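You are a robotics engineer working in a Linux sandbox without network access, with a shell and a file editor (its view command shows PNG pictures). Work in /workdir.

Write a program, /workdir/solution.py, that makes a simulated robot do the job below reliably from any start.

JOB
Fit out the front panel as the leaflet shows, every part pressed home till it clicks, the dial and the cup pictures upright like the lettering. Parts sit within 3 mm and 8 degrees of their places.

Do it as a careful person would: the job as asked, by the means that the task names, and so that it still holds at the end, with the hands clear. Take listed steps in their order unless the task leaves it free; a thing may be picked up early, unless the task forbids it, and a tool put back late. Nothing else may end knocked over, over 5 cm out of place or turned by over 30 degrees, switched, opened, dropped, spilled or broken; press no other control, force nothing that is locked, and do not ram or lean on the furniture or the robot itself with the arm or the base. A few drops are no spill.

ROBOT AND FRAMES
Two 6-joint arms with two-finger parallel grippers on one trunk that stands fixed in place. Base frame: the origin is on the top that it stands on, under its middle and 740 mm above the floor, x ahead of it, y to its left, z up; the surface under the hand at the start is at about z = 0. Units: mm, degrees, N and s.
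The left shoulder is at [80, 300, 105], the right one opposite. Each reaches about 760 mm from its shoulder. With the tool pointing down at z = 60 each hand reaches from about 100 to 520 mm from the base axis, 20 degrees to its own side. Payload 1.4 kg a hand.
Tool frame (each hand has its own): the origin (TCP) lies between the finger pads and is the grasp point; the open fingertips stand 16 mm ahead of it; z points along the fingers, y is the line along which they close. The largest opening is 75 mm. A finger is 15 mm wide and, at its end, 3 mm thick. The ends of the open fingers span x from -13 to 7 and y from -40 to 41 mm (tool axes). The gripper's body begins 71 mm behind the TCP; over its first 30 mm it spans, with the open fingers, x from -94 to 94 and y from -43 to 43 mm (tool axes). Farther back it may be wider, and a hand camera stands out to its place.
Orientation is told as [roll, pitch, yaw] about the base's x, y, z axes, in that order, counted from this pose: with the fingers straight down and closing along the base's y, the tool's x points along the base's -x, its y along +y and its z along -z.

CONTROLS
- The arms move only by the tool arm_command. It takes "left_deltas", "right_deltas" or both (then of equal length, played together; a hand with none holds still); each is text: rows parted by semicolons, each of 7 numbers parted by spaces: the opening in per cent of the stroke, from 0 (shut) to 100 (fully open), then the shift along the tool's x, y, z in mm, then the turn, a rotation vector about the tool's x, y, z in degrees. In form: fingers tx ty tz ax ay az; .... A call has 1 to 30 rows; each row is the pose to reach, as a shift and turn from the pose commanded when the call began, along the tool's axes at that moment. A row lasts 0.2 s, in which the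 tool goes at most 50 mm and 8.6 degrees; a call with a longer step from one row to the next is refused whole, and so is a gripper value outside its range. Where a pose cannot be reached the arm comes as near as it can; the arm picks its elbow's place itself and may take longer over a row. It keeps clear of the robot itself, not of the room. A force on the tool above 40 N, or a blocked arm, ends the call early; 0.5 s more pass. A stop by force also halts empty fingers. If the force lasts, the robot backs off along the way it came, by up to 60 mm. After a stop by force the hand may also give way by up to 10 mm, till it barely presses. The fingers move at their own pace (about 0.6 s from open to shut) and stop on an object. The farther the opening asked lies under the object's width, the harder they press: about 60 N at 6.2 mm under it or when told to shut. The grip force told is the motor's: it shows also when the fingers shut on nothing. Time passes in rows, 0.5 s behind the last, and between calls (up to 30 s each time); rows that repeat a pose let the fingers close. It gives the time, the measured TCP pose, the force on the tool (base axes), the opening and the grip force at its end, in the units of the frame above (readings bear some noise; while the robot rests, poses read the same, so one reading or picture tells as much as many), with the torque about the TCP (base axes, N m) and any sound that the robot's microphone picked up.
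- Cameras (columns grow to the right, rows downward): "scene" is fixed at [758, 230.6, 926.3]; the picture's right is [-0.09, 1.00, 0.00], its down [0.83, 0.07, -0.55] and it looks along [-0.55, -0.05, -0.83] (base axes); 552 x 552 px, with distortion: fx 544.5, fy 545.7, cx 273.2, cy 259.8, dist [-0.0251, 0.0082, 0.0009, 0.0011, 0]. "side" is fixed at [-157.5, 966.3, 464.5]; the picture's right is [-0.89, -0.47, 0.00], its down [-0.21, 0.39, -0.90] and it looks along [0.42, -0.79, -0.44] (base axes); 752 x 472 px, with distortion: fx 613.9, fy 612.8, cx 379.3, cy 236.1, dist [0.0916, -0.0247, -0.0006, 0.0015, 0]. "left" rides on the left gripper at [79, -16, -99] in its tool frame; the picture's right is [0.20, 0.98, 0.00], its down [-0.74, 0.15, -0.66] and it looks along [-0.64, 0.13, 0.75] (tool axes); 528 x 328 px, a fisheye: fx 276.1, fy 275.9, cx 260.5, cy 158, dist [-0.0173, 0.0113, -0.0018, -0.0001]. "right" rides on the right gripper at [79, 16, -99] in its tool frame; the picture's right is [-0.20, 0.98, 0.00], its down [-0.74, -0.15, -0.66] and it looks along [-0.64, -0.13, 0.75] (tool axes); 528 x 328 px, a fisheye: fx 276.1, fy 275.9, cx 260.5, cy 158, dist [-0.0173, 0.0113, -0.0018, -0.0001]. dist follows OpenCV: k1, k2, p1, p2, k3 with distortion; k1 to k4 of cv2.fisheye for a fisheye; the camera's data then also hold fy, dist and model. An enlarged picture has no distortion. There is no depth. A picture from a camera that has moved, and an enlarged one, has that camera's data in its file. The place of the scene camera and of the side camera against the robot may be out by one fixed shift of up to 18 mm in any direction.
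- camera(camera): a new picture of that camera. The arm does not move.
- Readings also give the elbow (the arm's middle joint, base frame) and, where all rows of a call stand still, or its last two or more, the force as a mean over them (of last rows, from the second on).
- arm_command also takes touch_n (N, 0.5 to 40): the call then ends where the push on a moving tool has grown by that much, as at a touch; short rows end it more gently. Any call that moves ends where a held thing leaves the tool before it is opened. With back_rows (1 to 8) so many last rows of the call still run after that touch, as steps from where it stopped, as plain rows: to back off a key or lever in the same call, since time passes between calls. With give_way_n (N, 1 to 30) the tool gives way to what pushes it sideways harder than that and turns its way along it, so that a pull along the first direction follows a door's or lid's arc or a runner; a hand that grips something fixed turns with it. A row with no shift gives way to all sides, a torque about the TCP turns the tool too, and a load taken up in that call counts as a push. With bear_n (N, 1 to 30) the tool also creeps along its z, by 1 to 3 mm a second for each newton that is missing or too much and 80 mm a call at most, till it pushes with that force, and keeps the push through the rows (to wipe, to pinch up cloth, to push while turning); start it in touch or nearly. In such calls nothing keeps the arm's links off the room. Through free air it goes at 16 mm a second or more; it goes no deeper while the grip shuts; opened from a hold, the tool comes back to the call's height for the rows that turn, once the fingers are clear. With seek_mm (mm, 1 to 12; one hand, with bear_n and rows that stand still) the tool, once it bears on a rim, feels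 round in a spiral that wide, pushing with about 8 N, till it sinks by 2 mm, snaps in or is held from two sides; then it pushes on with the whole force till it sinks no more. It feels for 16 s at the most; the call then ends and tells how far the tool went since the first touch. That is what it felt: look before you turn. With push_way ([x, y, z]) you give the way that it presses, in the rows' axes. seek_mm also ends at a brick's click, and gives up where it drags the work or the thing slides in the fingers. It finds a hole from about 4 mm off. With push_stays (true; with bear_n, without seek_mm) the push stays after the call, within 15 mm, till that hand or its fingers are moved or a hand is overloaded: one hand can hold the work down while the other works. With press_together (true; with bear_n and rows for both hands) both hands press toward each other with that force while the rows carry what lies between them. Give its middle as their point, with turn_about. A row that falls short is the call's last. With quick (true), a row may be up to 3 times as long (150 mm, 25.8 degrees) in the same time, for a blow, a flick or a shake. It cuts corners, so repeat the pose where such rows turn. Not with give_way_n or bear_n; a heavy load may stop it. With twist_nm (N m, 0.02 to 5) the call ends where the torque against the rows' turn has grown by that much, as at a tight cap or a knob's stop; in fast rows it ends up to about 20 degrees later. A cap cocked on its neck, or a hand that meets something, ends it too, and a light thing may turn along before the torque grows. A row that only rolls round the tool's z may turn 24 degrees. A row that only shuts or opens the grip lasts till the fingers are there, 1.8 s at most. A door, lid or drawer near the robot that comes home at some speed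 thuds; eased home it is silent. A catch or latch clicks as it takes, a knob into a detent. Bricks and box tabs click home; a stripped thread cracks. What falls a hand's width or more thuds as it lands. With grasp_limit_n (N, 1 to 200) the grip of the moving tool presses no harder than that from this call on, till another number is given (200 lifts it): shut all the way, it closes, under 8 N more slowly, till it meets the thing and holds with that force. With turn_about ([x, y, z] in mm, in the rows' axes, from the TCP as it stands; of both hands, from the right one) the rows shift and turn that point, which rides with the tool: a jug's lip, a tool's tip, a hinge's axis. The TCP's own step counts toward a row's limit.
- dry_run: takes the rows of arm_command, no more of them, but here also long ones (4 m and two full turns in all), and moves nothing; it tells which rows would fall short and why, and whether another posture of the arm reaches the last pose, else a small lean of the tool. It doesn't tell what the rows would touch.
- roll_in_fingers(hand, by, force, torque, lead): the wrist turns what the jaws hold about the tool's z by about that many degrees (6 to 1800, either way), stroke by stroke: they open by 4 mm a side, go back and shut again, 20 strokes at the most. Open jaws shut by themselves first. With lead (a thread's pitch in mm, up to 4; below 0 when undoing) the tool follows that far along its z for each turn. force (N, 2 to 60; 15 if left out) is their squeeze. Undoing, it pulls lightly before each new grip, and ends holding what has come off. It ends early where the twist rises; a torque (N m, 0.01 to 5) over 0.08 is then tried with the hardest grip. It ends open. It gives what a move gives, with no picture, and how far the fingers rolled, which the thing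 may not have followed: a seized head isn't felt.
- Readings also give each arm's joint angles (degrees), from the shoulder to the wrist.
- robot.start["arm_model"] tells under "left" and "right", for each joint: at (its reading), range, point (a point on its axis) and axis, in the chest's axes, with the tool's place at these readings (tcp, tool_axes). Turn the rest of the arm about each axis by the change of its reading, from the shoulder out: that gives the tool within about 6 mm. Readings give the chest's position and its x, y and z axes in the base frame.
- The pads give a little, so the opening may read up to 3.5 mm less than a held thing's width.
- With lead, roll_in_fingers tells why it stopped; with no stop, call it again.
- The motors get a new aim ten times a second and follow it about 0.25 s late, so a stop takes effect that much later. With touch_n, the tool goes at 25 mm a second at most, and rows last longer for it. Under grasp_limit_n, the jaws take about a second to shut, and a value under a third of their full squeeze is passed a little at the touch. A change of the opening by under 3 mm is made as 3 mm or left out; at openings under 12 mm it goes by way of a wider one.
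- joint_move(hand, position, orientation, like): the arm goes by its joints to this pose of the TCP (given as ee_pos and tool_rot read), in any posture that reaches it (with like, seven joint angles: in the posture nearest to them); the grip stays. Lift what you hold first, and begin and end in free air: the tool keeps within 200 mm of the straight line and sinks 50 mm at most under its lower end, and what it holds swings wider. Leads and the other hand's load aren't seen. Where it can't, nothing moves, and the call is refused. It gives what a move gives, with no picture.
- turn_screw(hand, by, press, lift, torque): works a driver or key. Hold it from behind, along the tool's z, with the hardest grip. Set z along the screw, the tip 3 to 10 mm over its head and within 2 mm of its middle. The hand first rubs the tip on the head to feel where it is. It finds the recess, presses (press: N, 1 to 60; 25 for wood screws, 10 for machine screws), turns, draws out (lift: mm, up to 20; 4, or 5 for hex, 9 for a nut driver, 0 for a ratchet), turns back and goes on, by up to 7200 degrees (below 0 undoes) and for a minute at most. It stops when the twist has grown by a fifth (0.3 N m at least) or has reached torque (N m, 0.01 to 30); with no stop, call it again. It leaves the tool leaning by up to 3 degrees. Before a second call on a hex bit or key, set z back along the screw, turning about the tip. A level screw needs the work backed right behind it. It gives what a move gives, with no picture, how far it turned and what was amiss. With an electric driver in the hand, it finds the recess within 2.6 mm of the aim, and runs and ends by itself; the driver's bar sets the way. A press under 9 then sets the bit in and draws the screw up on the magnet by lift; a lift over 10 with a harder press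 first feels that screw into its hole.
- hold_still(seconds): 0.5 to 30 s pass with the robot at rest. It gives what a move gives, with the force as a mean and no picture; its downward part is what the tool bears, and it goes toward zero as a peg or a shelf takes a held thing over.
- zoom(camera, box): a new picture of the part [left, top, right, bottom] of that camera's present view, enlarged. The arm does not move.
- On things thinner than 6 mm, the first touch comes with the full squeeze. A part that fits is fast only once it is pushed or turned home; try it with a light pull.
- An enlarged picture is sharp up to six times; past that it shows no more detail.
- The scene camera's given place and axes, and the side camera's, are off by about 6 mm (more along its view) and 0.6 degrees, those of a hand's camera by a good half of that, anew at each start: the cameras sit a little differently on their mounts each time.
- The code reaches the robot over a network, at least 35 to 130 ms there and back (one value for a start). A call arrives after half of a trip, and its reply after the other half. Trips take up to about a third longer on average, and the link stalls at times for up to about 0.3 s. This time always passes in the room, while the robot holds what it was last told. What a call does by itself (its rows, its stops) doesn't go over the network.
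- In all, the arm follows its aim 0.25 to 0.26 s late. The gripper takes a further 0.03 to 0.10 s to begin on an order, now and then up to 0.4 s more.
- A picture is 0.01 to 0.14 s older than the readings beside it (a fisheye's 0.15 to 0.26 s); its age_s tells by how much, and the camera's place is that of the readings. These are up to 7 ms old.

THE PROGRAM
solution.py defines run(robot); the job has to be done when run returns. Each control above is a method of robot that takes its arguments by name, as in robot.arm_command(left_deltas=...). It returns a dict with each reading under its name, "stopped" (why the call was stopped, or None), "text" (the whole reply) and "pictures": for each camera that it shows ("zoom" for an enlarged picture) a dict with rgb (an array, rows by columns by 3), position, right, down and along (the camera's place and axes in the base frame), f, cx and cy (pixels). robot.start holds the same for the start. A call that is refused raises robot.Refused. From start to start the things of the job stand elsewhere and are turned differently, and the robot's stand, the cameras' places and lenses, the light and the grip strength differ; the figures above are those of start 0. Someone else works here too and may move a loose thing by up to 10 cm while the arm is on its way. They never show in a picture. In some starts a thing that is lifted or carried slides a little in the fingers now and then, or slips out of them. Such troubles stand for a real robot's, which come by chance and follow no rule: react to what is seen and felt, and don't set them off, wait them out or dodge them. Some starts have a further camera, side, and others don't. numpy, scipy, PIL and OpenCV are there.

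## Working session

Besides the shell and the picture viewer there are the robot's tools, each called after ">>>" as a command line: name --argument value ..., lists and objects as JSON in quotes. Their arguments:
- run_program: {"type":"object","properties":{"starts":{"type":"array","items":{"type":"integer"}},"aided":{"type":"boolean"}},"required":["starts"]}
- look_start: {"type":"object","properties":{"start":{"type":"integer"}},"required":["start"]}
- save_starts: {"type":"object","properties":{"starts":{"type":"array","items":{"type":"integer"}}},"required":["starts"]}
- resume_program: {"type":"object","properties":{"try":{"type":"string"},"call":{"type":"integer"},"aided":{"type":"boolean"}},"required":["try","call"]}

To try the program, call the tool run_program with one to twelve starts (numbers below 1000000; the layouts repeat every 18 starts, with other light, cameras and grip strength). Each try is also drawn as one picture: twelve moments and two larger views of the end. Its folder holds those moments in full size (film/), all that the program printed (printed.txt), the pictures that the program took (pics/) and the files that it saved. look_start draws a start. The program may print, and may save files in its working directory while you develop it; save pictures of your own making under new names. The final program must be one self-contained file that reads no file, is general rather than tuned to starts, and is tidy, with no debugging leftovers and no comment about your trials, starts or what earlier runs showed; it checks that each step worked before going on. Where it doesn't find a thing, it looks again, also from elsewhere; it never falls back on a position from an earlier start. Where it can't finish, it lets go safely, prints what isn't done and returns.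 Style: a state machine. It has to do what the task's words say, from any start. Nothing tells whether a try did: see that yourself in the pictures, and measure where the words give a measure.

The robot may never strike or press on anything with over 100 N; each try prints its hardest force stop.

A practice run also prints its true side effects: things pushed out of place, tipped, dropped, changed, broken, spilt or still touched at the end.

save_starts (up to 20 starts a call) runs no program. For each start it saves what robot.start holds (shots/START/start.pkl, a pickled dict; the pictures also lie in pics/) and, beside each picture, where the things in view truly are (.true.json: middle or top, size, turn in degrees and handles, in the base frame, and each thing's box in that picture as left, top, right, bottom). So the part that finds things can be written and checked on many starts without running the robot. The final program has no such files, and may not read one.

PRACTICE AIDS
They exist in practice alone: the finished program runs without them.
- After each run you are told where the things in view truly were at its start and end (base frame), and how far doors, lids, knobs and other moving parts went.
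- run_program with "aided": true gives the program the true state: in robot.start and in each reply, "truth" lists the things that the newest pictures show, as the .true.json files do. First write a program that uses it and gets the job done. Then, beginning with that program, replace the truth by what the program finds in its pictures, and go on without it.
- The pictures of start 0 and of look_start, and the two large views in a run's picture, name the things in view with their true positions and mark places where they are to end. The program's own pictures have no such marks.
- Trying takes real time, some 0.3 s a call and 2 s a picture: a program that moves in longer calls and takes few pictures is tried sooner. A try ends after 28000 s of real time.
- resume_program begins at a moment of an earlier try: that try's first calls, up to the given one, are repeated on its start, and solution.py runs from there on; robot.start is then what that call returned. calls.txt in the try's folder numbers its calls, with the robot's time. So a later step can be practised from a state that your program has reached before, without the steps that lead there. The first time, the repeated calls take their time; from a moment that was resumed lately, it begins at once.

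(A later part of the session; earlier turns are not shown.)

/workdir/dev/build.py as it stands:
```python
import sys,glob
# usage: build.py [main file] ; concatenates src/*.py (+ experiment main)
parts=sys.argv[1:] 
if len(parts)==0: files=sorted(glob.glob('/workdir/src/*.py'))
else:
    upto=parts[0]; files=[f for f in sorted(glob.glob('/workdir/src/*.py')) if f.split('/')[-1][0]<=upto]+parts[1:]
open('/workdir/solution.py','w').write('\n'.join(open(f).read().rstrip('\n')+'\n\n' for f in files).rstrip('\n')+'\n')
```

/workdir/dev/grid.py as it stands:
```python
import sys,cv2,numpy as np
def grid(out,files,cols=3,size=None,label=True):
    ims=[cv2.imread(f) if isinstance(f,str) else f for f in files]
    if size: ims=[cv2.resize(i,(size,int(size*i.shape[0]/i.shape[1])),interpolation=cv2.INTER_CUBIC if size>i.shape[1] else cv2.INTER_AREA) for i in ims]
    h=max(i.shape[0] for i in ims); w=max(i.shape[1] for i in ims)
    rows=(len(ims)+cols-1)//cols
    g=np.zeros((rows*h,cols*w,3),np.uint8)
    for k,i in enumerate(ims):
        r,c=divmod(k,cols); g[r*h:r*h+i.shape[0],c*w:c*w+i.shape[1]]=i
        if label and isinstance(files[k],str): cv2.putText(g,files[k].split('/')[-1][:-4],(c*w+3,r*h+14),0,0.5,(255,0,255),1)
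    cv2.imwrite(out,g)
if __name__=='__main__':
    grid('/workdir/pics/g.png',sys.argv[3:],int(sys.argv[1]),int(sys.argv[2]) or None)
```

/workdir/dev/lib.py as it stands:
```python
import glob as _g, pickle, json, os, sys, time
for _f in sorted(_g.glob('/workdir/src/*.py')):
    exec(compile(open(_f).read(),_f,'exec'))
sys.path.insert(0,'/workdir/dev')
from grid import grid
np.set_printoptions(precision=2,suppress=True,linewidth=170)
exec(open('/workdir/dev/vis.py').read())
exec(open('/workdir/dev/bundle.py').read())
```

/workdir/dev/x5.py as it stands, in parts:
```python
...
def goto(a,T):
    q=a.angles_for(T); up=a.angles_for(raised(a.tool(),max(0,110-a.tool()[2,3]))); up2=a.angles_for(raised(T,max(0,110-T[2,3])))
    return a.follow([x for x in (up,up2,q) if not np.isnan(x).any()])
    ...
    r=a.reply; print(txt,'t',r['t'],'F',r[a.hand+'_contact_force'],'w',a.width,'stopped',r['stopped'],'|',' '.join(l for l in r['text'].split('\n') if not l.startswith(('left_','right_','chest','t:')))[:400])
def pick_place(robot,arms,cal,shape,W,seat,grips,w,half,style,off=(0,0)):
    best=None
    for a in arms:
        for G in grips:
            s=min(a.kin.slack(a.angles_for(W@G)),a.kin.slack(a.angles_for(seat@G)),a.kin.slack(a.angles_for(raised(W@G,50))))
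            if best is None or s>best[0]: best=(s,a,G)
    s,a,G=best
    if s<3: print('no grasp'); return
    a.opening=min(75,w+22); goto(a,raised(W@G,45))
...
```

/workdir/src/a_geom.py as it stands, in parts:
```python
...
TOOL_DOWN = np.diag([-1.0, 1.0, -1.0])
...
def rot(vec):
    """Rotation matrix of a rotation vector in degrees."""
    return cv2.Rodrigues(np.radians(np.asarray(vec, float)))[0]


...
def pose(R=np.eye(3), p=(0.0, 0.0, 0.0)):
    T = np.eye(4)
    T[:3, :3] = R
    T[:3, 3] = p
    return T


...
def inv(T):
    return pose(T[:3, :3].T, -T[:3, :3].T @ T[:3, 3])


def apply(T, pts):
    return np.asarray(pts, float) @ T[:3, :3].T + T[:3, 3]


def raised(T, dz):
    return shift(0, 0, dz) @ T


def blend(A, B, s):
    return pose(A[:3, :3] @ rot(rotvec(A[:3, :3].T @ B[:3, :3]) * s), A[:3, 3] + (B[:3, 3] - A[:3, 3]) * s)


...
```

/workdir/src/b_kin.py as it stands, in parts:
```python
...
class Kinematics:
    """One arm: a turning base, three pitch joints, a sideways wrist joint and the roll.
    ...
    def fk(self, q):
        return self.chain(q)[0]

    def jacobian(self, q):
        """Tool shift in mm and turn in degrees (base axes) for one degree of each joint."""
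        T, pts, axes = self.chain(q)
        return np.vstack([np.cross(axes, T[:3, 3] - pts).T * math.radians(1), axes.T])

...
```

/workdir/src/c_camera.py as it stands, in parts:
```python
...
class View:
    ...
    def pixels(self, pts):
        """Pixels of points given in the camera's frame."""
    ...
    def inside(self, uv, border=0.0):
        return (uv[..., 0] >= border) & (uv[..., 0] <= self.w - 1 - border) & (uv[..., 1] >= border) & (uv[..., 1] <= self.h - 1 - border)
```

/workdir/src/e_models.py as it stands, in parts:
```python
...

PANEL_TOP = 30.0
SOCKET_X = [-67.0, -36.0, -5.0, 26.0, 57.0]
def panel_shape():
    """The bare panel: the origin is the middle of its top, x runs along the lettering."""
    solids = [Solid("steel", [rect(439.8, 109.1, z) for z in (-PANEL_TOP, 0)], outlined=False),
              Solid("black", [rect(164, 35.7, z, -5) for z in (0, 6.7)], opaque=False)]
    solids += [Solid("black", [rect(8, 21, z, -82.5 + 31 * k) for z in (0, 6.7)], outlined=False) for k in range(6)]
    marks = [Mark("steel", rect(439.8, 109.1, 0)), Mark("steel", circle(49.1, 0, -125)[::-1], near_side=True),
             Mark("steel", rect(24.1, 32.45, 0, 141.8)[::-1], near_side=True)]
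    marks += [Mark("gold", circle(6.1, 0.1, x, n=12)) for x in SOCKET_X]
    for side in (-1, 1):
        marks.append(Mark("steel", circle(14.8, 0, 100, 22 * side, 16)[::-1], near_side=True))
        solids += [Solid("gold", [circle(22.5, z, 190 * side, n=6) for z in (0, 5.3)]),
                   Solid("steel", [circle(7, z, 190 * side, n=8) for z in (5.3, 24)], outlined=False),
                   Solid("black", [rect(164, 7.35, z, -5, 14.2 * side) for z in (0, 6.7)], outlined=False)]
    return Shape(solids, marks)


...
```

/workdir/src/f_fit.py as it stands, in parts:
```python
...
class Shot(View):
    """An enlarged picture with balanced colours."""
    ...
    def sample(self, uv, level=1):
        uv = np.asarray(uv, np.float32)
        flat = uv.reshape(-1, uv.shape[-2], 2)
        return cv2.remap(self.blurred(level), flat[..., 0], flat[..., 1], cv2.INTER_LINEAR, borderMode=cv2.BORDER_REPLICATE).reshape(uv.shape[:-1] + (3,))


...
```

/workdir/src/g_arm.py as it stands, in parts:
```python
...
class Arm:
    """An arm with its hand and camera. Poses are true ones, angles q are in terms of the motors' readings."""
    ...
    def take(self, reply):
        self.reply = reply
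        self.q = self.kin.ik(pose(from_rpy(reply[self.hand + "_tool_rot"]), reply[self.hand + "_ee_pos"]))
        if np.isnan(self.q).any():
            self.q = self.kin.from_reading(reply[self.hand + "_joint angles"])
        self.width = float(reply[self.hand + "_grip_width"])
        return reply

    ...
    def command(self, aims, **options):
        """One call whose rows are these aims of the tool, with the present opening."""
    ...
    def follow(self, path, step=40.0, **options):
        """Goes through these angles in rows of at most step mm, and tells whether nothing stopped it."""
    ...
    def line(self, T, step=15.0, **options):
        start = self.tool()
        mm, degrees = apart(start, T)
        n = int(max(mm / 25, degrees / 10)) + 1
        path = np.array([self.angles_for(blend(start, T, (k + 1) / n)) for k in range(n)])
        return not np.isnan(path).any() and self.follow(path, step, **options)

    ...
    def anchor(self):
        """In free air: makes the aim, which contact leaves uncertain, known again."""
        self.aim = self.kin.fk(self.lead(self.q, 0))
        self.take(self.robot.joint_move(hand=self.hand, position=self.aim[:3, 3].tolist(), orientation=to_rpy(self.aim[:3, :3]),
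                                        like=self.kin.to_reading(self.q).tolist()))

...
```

View /workdir/pics/g.png

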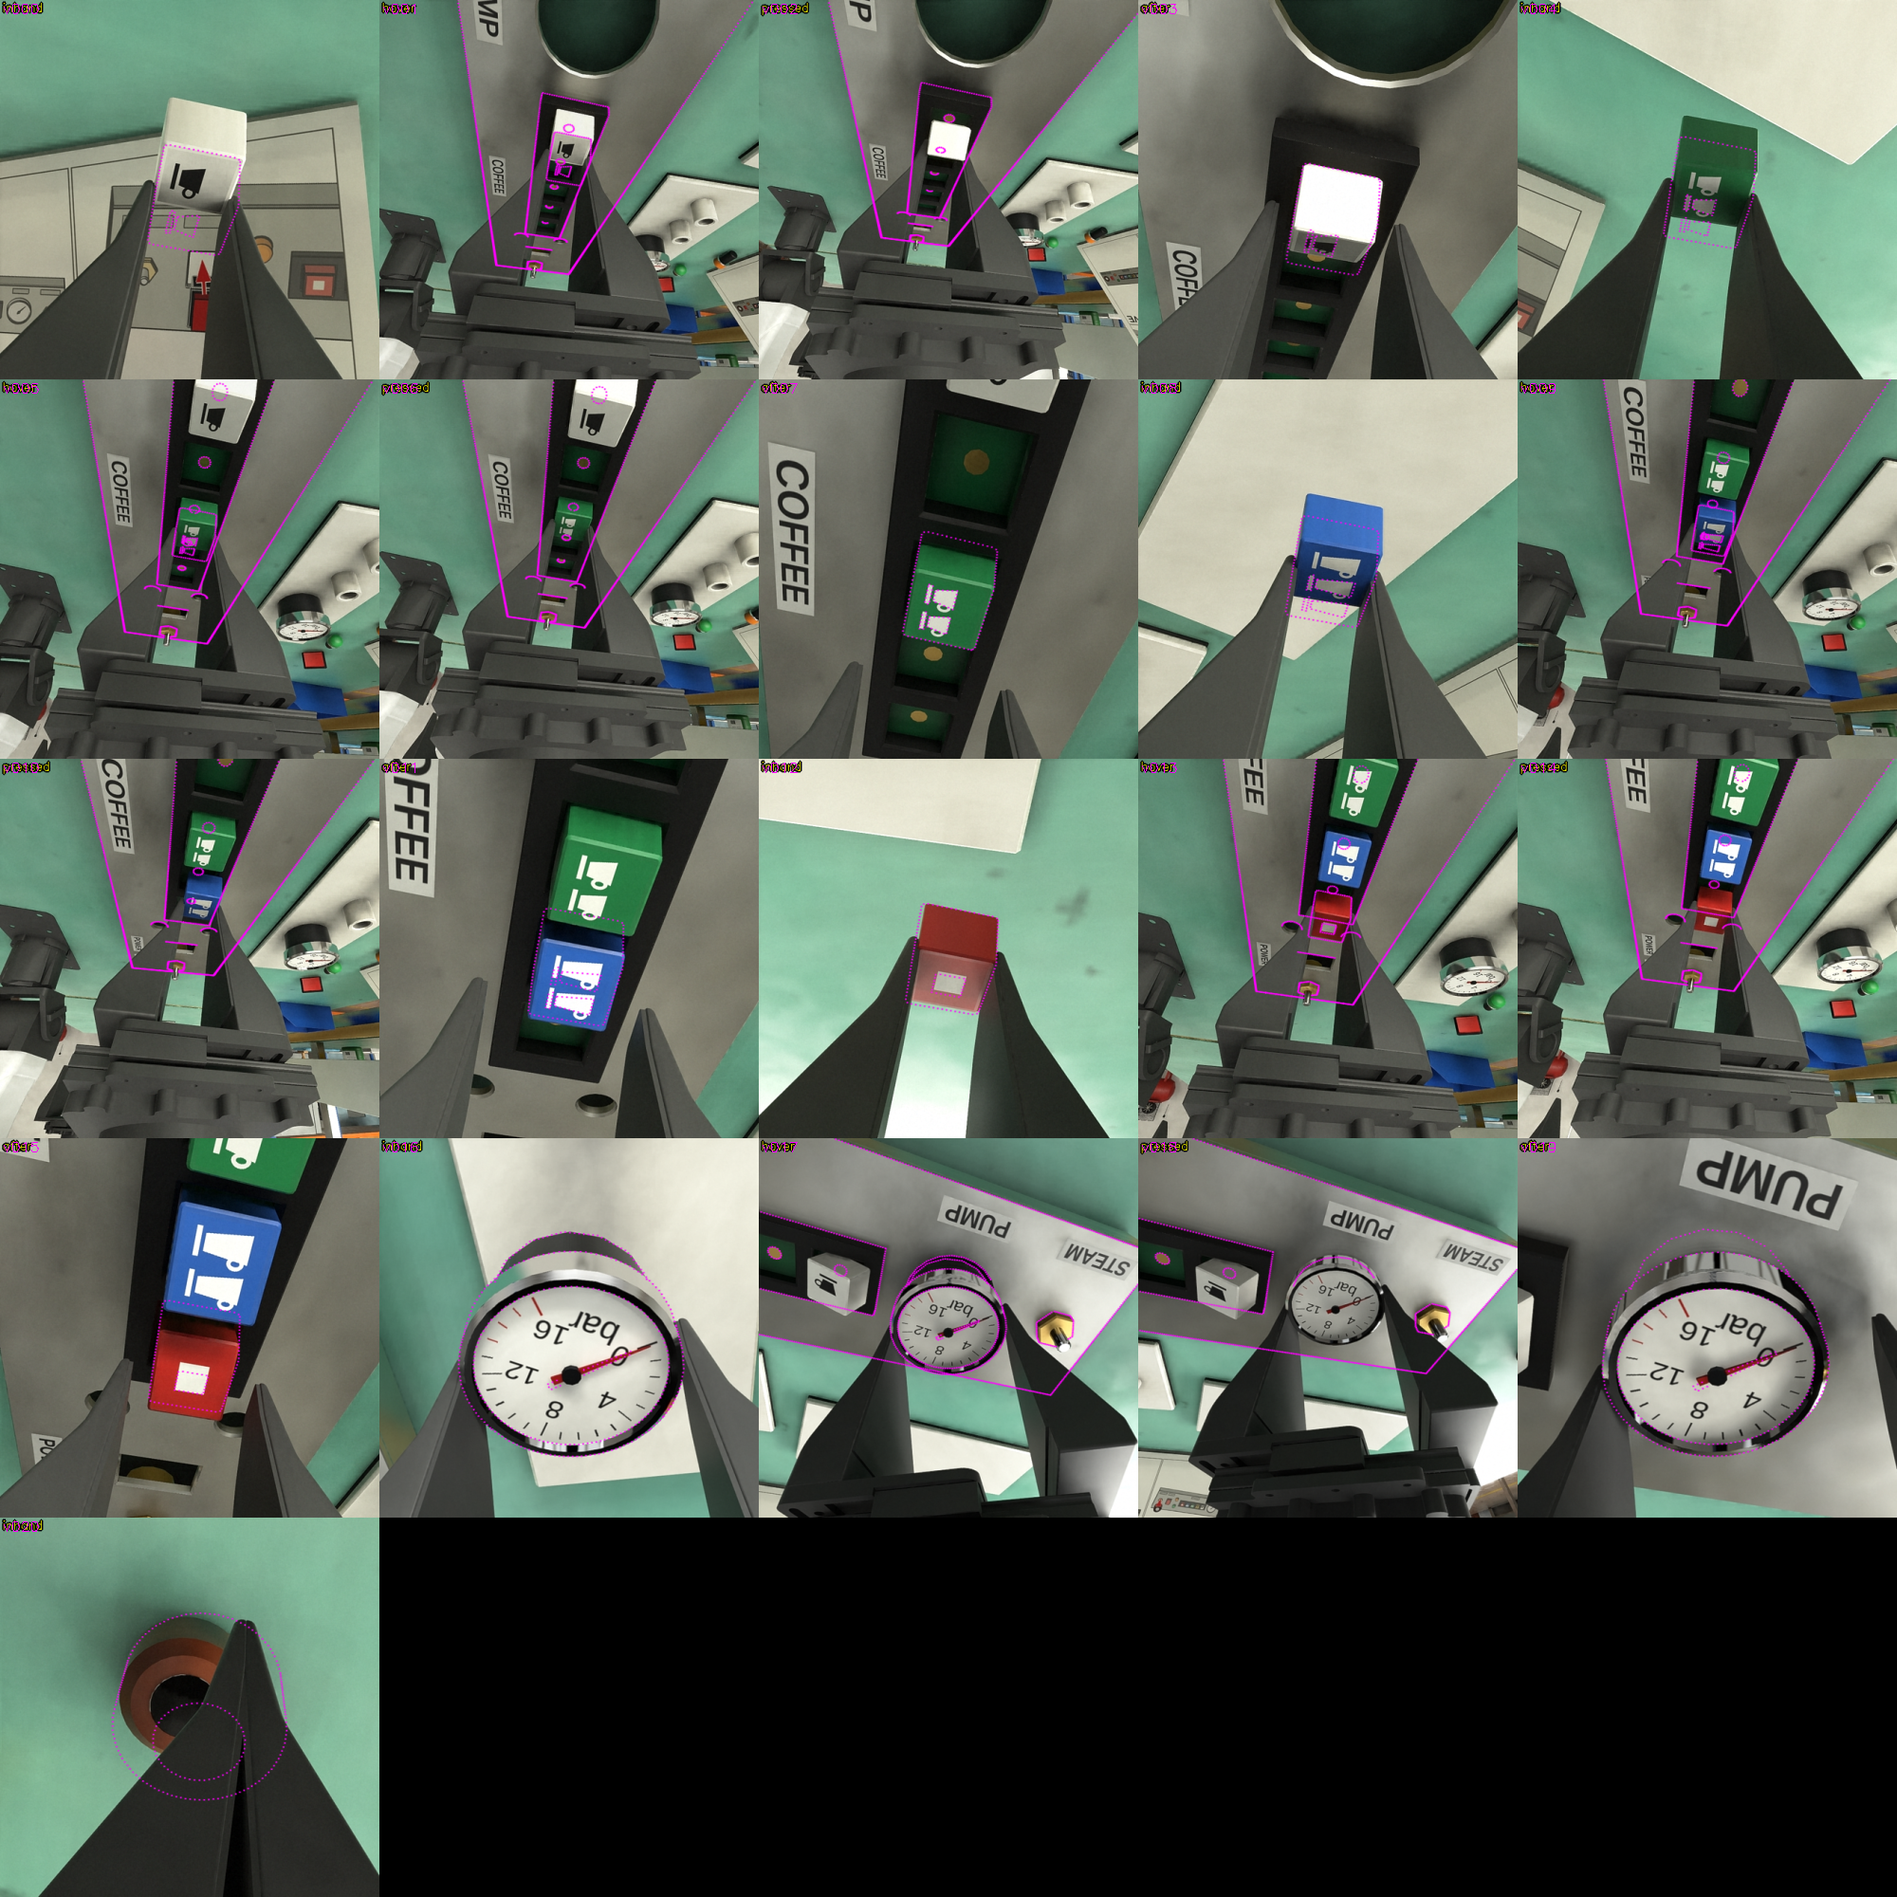

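```bash
cd /workdir && grep -n -i -E "click|sound|snap" runs/009_start14/printed.txt runs/009_start14/calls.txt | cut -c1-300 | head; grep -n "bear28" runs/009_start14/printed.txt | cut -c1-500; sed -n 50,56p runs/009_start14/calls.txt | cut -c1-250
cat > /tmp/a.py <<'E'
exec(open('/workdir/dev/lib.py').read())
obs=pickle.load(open('/tmp/panel_obs3.pkl','rb')); obs=[o for o in obs if o['sup']>.7]
hs=np.arange(26,42,.25); acc=np.zeros(len(hs)); 
for o in obs:
    sh=Shot(o['o']['pic']); T=o['T']; eye=inv(T)[:3,3]
    for s in (-1,1):
        if s*eye[1]<110: continue
        X=np.linspace(-210,210,85); P=np.array([[[x,s*54.55,-h] for h in hs] for x in X]); C=apply(T,P); uv=sh.pixels(C); ok=sh.inside(uv,3).all(1)&(C[...,2]>20).all(1)
        if ok.sum()<5: continue
        v=sh.sample(uv[ok]); acc+=np.minimum(np.linalg.norm(np.gradient(v,axis=1),axis=2),6).sum(0)
print(hs[acc.argmax()],np.round(acc/acc.max(),2)[::2])
E
python3 /tmp/a.py
```

```text
runs/009_start14/printed.txt:49:bear28 t 170.6 F [-1.4, -1.4, 0.7] w 18.6 stopped stopped in row 8 (left hand): it sank and bears again, or is held from two sides; the commanded pose is now the measured one | left joints allow a turn about the tool's z of: [100.0, -140.0] the left tool went since th
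28:bear28 t 117.8 F [-2.8, 3.7, 26.7] w 18.6 stopped None | left joints allow a turn about the tool's z of: [90.0, -150.0]
49:bear28 t 170.6 F [-1.4, -1.4, 0.7] w 18.6 stopped stopped in row 8 (left hand): it sank and bears again, or is held from two sides; the commanded pose is now the measured one | left joints allow a turn about the tool's z of: [100.0, -140.0] the left tool went since the first touch: [-1.1, -1.1, -6.1] heard: snap stopped in row 8 (left hand): it sank and bears again, or is held from two sides; the commanded pose is now the measured one
68:bear28 t 228.0 F [-0.2, -4.7, 10.3] w 18.6 stopped None | left joints allow a turn about the tool's z of: [100.0, -140.0] the left tool went since the first touch: [-0.5, -0.5, 0.2]
89:bear28 t 263.0 F [-0.2, 1.5, 19.2] w 18.6 stopped None | left joints allow a turn about the tool's z of: [100.0, -140.0]
114:bear28 t 330.2 F [1.8, 2.8, 24.4] w 52.8 stopped None | right joints allow a turn about the tool's z of: [80.0, -150.0]
50 105.5 s arm_command
51 107.5 s arm_command
52 109.4 s arm_command
53 109.5 s zoom
54 111.3 s arm_command
55 113.5 s arm_command
56 115.6 s arm_command
26.0 [nan nan nan nan nan nan nan nan nan nan nan nan nan nan nan nan nan nan nan nan nan nan nan nan nan nan nan nan nan nan nan nan]/tmp/a.py:11: RuntimeWarning: invalid value encountered in divide
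  print(hs[acc.argmax()],np.round(acc/acc.max(),2)[::2])
```

```bash
cd /workdir && sed -i 's/<110: continue/<72: continue/' /tmp/a.py && python3 /tmp/a.py; cat > /tmp/b.py <<'E'
exec(open('/workdir/dev/lib.py').read())
import glob
fs=sorted(glob.glob('runs/009_start14/pics/*.png')); print(len(fs),fs[:3],fs[-3:]); print(open(fs[10].replace('.png','.json')).read()[:600])
E
python3 /tmp/b.py; python3 dev/grid.py 3 640 runs/009_start14/v002.png runs/009_start14/v007.png runs/009_start14/v019.png
```

```text
37.75 [0.62 0.62 0.6  0.62 0.63 0.63 0.65 0.69 0.73 0.72 0.69 0.69 0.71 0.75 0.79 0.88 0.9  0.96 0.94 0.92 0.97 0.98 0.97 0.99 0.98 0.91 0.88 0.84 0.83 0.82 0.82 0.77]
46 ['runs/009_start14/pics/000_left.png', 'runs/009_start14/pics/000_right.png', 'runs/009_start14/pics/000_scene.png'] ['runs/009_start14/pics/207_zoom.png', 'runs/009_start14/pics/212_zoom.png', 'runs/009_start14/pics/222_zoom.png']
{"position": [258.5, -87.5, 159.3], "right": [-0.9091, -0.3155, 0.2721], "down": [0.1071, 0.454, 0.8845], "along": [-0.4026, 0.8333, -0.3789], "f": 362.2, "cx": 263.8, "cy": 271.5, "age_s": 0.18}
```

View /workdir/pics/g.png

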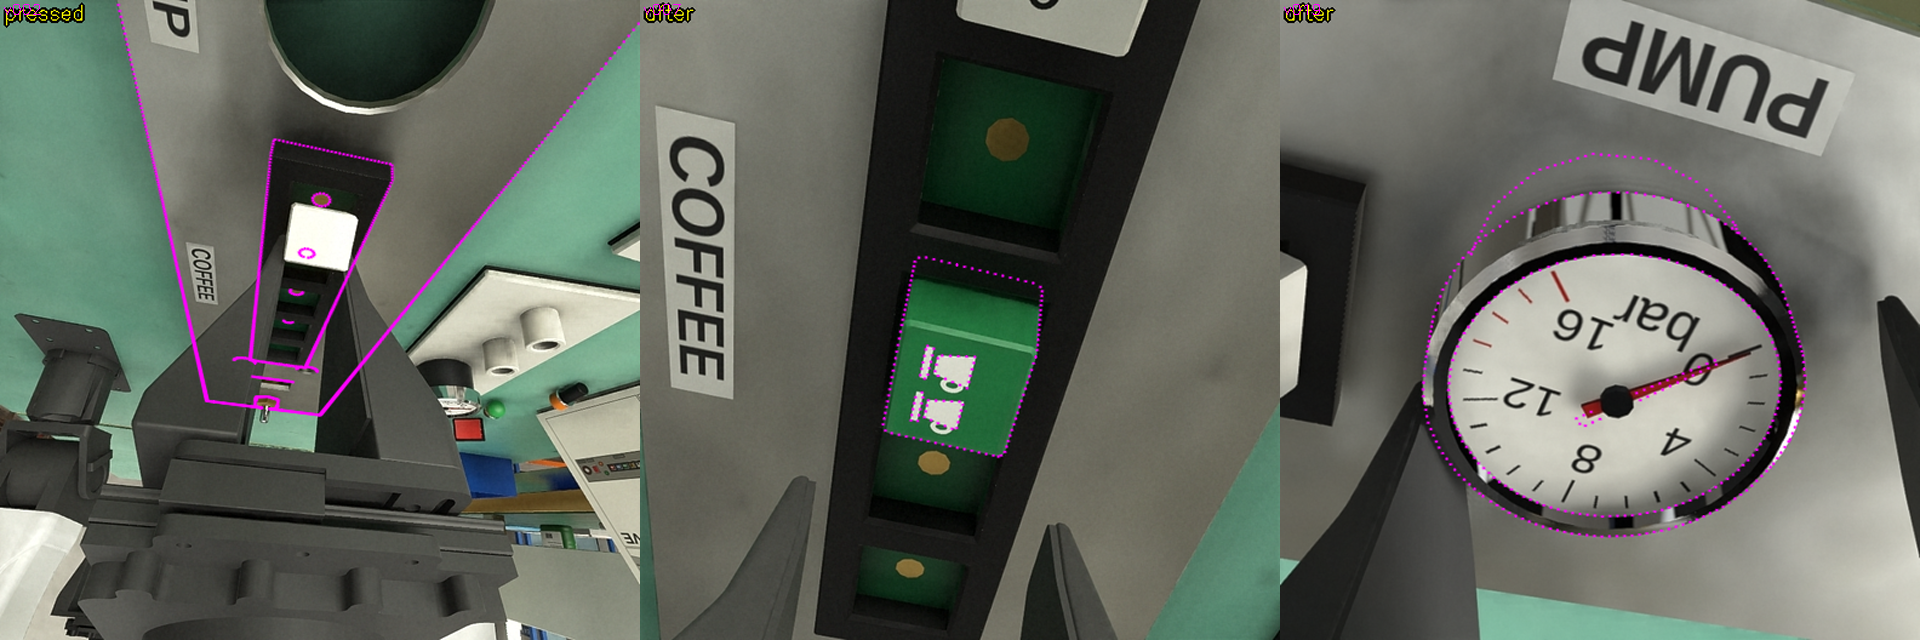

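```bash
cd /workdir
sed -i 's/^PANEL_TOP = 30.0/PANEL_TOP = 34.0/; s/for z in (5.3, 24)\]/for z in (5.3, 20)]/' src/e_models.py
python3 - <<'E'
s=open('/workdir/dev/x5.py').read()
open('/workdir/dev/xlib.py','w').write(s[:s.index('def pick_place')])
E
cat > dev/x6.py <<'E'
def run(robot):
    arms=[Arm(robot,h) for h in ('left','right')]; log=[]; K=np.array([80,80,80,20,20,20.])
    for a in arms: a.anchor(); a.follow([np.array([a.side*70,-10,88,95,0,0.])])
    for a in arms:
        a.opening=0
        for r,yaw,tilt in ((230,0,0),(380,90,0),(300,-45,20)):
            az=a.side*80; p=np.array([60+r*math.cos(math.radians(az)),a.side*300+r*math.sin(math.radians(az)),16])
            T=pose(rot((0,0,az+yaw))@TOOL_DOWN@rot((0,tilt,0)),p); goto(a,raised(T,30)); a.line(raised(T,-14),6)
            q0=a.q.copy(); J=a.kin.jacobian(q0); tip=a.kin.fk(q0)[:3,2]*16; Jt=J[:3]+np.cross(J[3:].T,tip).T*math.radians(1)
            for F in ([0,0,-6],[0,0,-12],[0,0,-20],[3,0,-20],[-3,0,-20],[0,3,-20],[0,-3,-20],[0,0,-28],[0,0,-12]):
                tau=Jt.T@np.array(F,float)/1000/math.radians(1); qa=q0+np.degrees(tau/K); A=a.kin.fk(qa)
                a.command([blend(a.aim,A,s) for s in (.25,.5,.75,1,1,1)]); a.take(robot.hold_still(seconds=.5))
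                log.append(dict(h=a.hand,q0=q0,qa=qa,q=a.q,Fw=F,F=a.reply[a.hand+'_mean force'],M=a.reply[a.hand+'_moment'],st=a.reply['stopped']))
            A=a.kin.fk(q0); a.command([blend(a.aim,A,s) for s in (.25,.5,.75,1)]); a.line(raised(T,60))
        a.follow([np.array([a.side*70,-10,88,95,0,0.])])
    print(list(a.reply.keys()))
    pickle.dump(dict(log=log,model=robot.start['arm_model']),open('data.pkl','wb'))
E
python3 dev/build.py g dev/xlib.py dev/x6.py
```

```text
(no output)
```

>>> run_program --starts '[14]' --aided true

```text
start 14: the program ran to its end; ended at 229 s after 140 calls; force stops 0; side effects: none; picture: runs/010_start14/film.png
truly, at the start (base frame, mm): front panel middle [217.0, -26.0, 27.0], turned -84.0 degrees; white button cap middle [501.0, 164.0, 9.0], turned -25.0 degrees; yellow button cap middle [270.0, 258.0, 9.0], turned 171.0 degrees; green button cap middle [438.0, 219.0, 17.0], turned 20.0 degrees; blue button cap middle [394.0, 163.0, 17.0], turned -66.0 degrees; red button cap middle [374.0, 275.0, 17.0], turned 85.0 degrees; panel gauge middle [366.0, -133.0, 26.0], turned 159.0 degrees; green pilot lens middle [479.0, -214.0, 8.0], turned -6.0 degrees; orange pilot lens middle [502.0, -140.0, 8.0], turned 29.0 degrees; mains rocker middle [500.0, -287.0, 13.0], turned -50.0 degrees; walnut knob middle [211.0, 325.0, 14.0], turned -163.0 degrees; walnut knob middle [197.0, -372.0, 14.0], turned 109.0 degrees; kitting board middle [405.0, 155.0, 4.0], turned -90.0 degrees; kitting board middle [381.0, -124.0, 15.0], turned -82.0 degrees; brass union nut middle [584.0, -563.0, 12.0], turned 131.0 degrees; parts bin middle [640.0, -530.0, 30.0], turned -90.0 degrees
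truly, at the end (base frame, mm): front panel middle [217.0, -26.0, 27.0], turned -84.0 degrees; white button cap middle [501.0, 164.0, 9.0], turned -25.0 degrees; yellow button cap middle [270.0, 258.0, 9.0], turned 171.0 degrees; green button cap middle [438.0, 219.0, 17.0], turned 20.0 degrees; blue button cap middle [394.0, 163.0, 17.0], turned -66.0 degrees; red button cap middle [374.0, 275.0, 17.0], turned 85.0 degrees; panel gauge middle [366.0, -133.0, 26.0], turned 159.0 degrees; green pilot lens middle [479.0, -214.0, 8.0], turned -6.0 degrees; orange pilot lens middle [502.0, -140.0, 8.0], turned 29.0 degrees; mains rocker middle [500.0, -287.0, 13.0], turned -50.0 degrees; walnut knob middle [211.0, 325.0, 14.0], turned -163.0 degrees; walnut knob middle [197.0, -372.0, 14.0], turned 109.0 degrees
['stopped', 'text', 't', 'left_ee_pos', 'left_tool_rot', 'left_contact_force', 'left_moment', 'left_grip_width', 'left_grip_force', 'left_joint angles', 'left_elbow', 'right_ee_pos', 'right_tool_rot', 'right_contact_force', 'right_moment', 'right_grip_width', 'right_grip_force', 'right_joint angles', 'right_elbow', "right joints allow a turn about the tool's z of", 'chest position', 'chest axes', 'truth', 'pictures']
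```

```bash
cd /workdir && cat > /tmp/a.py <<'E'
exec(open('/workdir/dev/lib.py').read())
np.set_printoptions(precision=1)
D=pickle.load(open(f'runs/010_start14/data.pkl','rb')); X=[];Y=[]
for i,l in enumerate(D['log']):
    K=Kinematics(D['model'][l['h']],np.array([0,0,105.])); J=K.jacobian(l['q']); F=-np.array(l['F'],float); M=-np.array(l['M'],float)
    tip=K.fk(l['q'])[:3,2]*16; Jt=J[:3]+np.cross(J[3:].T,tip).T*math.radians(1)
    tau=Jt.T@F/1000/math.radians(1); tau2=J[:3].T@F/1000/math.radians(1)+J[3:].T@M
    X.append(np.radians(l['qa']-l['q'])); Y.append(tau)
    if i<27 and i%9 in(1,2,3,4,5,7): print(l['Fw'],F,'slide',apply(K.fk(l['q']),[0,0,16])-apply(K.fk(l['q0']),[0,0,16]),'dq',l['qa']-l['q'],'tau',tau,tau2[3:])
X,Y=np.array(X),np.array(Y)
for j in range(6): print(j,X[:,j]@Y[:,j]/(X[:,j]@X[:,j]),np.polyfit(X[:,j],Y[:,j],1),np.corrcoef(X[:,j],Y[:,j])[0,1])
E
python3 /tmp/a.py
```

```text
[0, 0, -12] [ -0.2  -1.2 -11.3] slide [-0.3 -0.2 -0. ] dq [-0.1  1.8  1.7 -1.4  0.  -0.1] tau [ 0.   2.6  2.6 -0.1  0.  -0. ] [-0.2  0.   0. ]
[0, 0, -20] [  0.7   0.7 -16.8] slide [-0.2 -0.4 -0.5] dq [ 0.   3.   2.7 -2.3  0.1 -0.1] tau [-0.1  3.6  2.9 -0.9  0.1 -0. ] [-0.8  0.1 -0. ]
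[3, 0, -20] [  1.3   0.6 -16.4] slide [ 0.4 -0.7 -0.6] dq [-0.4  2.9  2.6 -2.6  1.5 -0.4] tau [-0.3  3.5  2.8 -0.9  0.2 -0.1] [-0.8  0.2 -0. ]
[-3, 0, -20] [ -1.6  -3.2 -18.5] slide [-2.3  0.1 -0.4] dq [ 0.2  3.1  2.8 -1.8 -1.2  0.2] tau [ 0.2  4.3  4.8  0.2 -0.1  0. ] [ 0.1 -0.2 -0. ]
[0, 3, -20] [  0.9   1.1 -16.5] slide [ 0.1  0.1 -0.3] dq [ 0.2  2.7  2.  -4.4 -0.1  0.1] tau [-0.2  3.5  2.7 -1.   0.1 -0. ] [-0.9  0.1 -0.1]
[0, 0, -28] [ -0.2   0.1 -24.5] slide [-1.2 -1.  -1.5] dq [-0.2  4.   3.7 -3.1  0.2 -0.1] tau [ 0.   5.3  4.6 -1.  -0.   0. ] [-0.9 -0.   0. ]
[0, 0, -12] [-0.1  0.3 -1.9] slide [ -4.2 -14.  -18.7] dq [-0.1  1.2  0.5 -0.1 -0.7  0.1] tau [ 0.1  0.6  0.3 -0.1 -0.1 -0. ] [-0.1 -0.1  0. ]
[0, 0, -20] [-0.2 -1.8 -4.7] slide [ -6.9 -12.5 -30.6] dq [-0.1  2.   1.1  1.9 -0.8  0.2] tau [-0.   1.9  1.7  0.4 -0.2  0.1] [ 0.2 -0.3  0. ]
[3, 0, -20] [ 1.8 -0.1 -3.8] slide [ -4.6 -12.  -32.9] dq [-0.7  1.6  1.1  2.2  0.6  0.3] tau [-0.7  1.3  0.8 -0.1  0.2 -0. ] [-0.2  0.1 -0.1]
[-3, 0, -20] [-1.3 -0.7 -3.9] slide [ -9.6 -11.  -34.2] dq [ 0.4  1.5  1.1  2.7 -2.   0.4] tau [ 0.5  1.5  1.1  0.1 -0.4  0. ] [-0.1 -0.4 -0. ]
[0, 3, -20] [-0.1  3.1 -2. ] slide [ -7.7 -10.5 -34.5] dq [-0.   1.1  0.4  0.4 -0.7  0. ] tau [ 0.2  0.3 -0.7 -0.8 -0.1 -0.1] [-0.9 -0.2 -0.1]
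[0, 0, -28] [-0.  -4.1 -6.8] slide [ -9.3  -9.6 -41.6] dq [-0.2  2.6  2.1  3.8 -1.1  0.7] tau [-0.2  3.   3.   1.  -0.2  0.2] [ 0.6 -0.2  0.1]
[0, 0, -12] [-1.3 -1.8 -9.7] slide [ 1.   0.6 -0.8] dq [ 0.1  2.3  1.2 -3.4  1.9  0. ] tau [ 0.3  2.9  2.  -0.5  0.5 -0. ] [-0.6  0.4 -0. ]
[0, 0, -20] [ -0.2  -0.4 -15.3] slide [ 1.9  0.7 -1.9] dq [ 0.2  3.8  1.8 -5.5  3.2 -0. ] tau [ 0.1  4.3  2.1 -1.5  0.9 -0. ] [-1.5  0.7 -0.1]
[3, 0, -20] [  1.7   1.1 -14.9] slide [ 2.8  0.2 -2.1] dq [-0.3  3.7  1.5 -6.2  4.5 -0.3] tau [-0.4  3.9  1.4 -1.9  1.  -0. ] [-1.8  0.9  0. ]
[-3, 0, -20] [ -3.6  -2.9 -15.7] slide [ 0.2  1.1 -1.7] dq [ 0.6  3.8  2.1 -4.9  2.   0.1] tau [ 0.9  4.7  3.3 -0.7  0.6 -0. ] [-0.7  0.5  0. ]
[0, 3, -20] [ -0.5   1.2 -14.6] slide [ 1.1  1.3 -1.7] dq [ 0.1  3.5  1.2 -7.4  2.6  0.1] tau [ 0.2  3.9  1.6 -1.7  0.7  0. ] [-1.6  0.5  0.1]
[0, 0, -28] [ -0.6  -0.7 -21.9] slide [ 1.1  0.8 -2.7] dq [ 0.1  5.1  2.6 -8.   4.6 -0.1] tau [ 0.1  6.1  3.1 -2.1  1.2 -0. ] [-2.  1. -0.]
0 62.911288802449924 [63.4 -0. ] 0.8348358496498312
1 72.1754960320908 [74.9 -0.2] 0.9709891566340676
2 73.84834575440692 [73.6  0. ] 0.9276755755515285
3 13.119486027943786 [12.2 -0.1] 0.8759236322398017
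4 14.484141308983913 [14.4  0. ] 0.9890810883709447
5 10.5194106330606 [11. -0.] 0.6671338753954544
```

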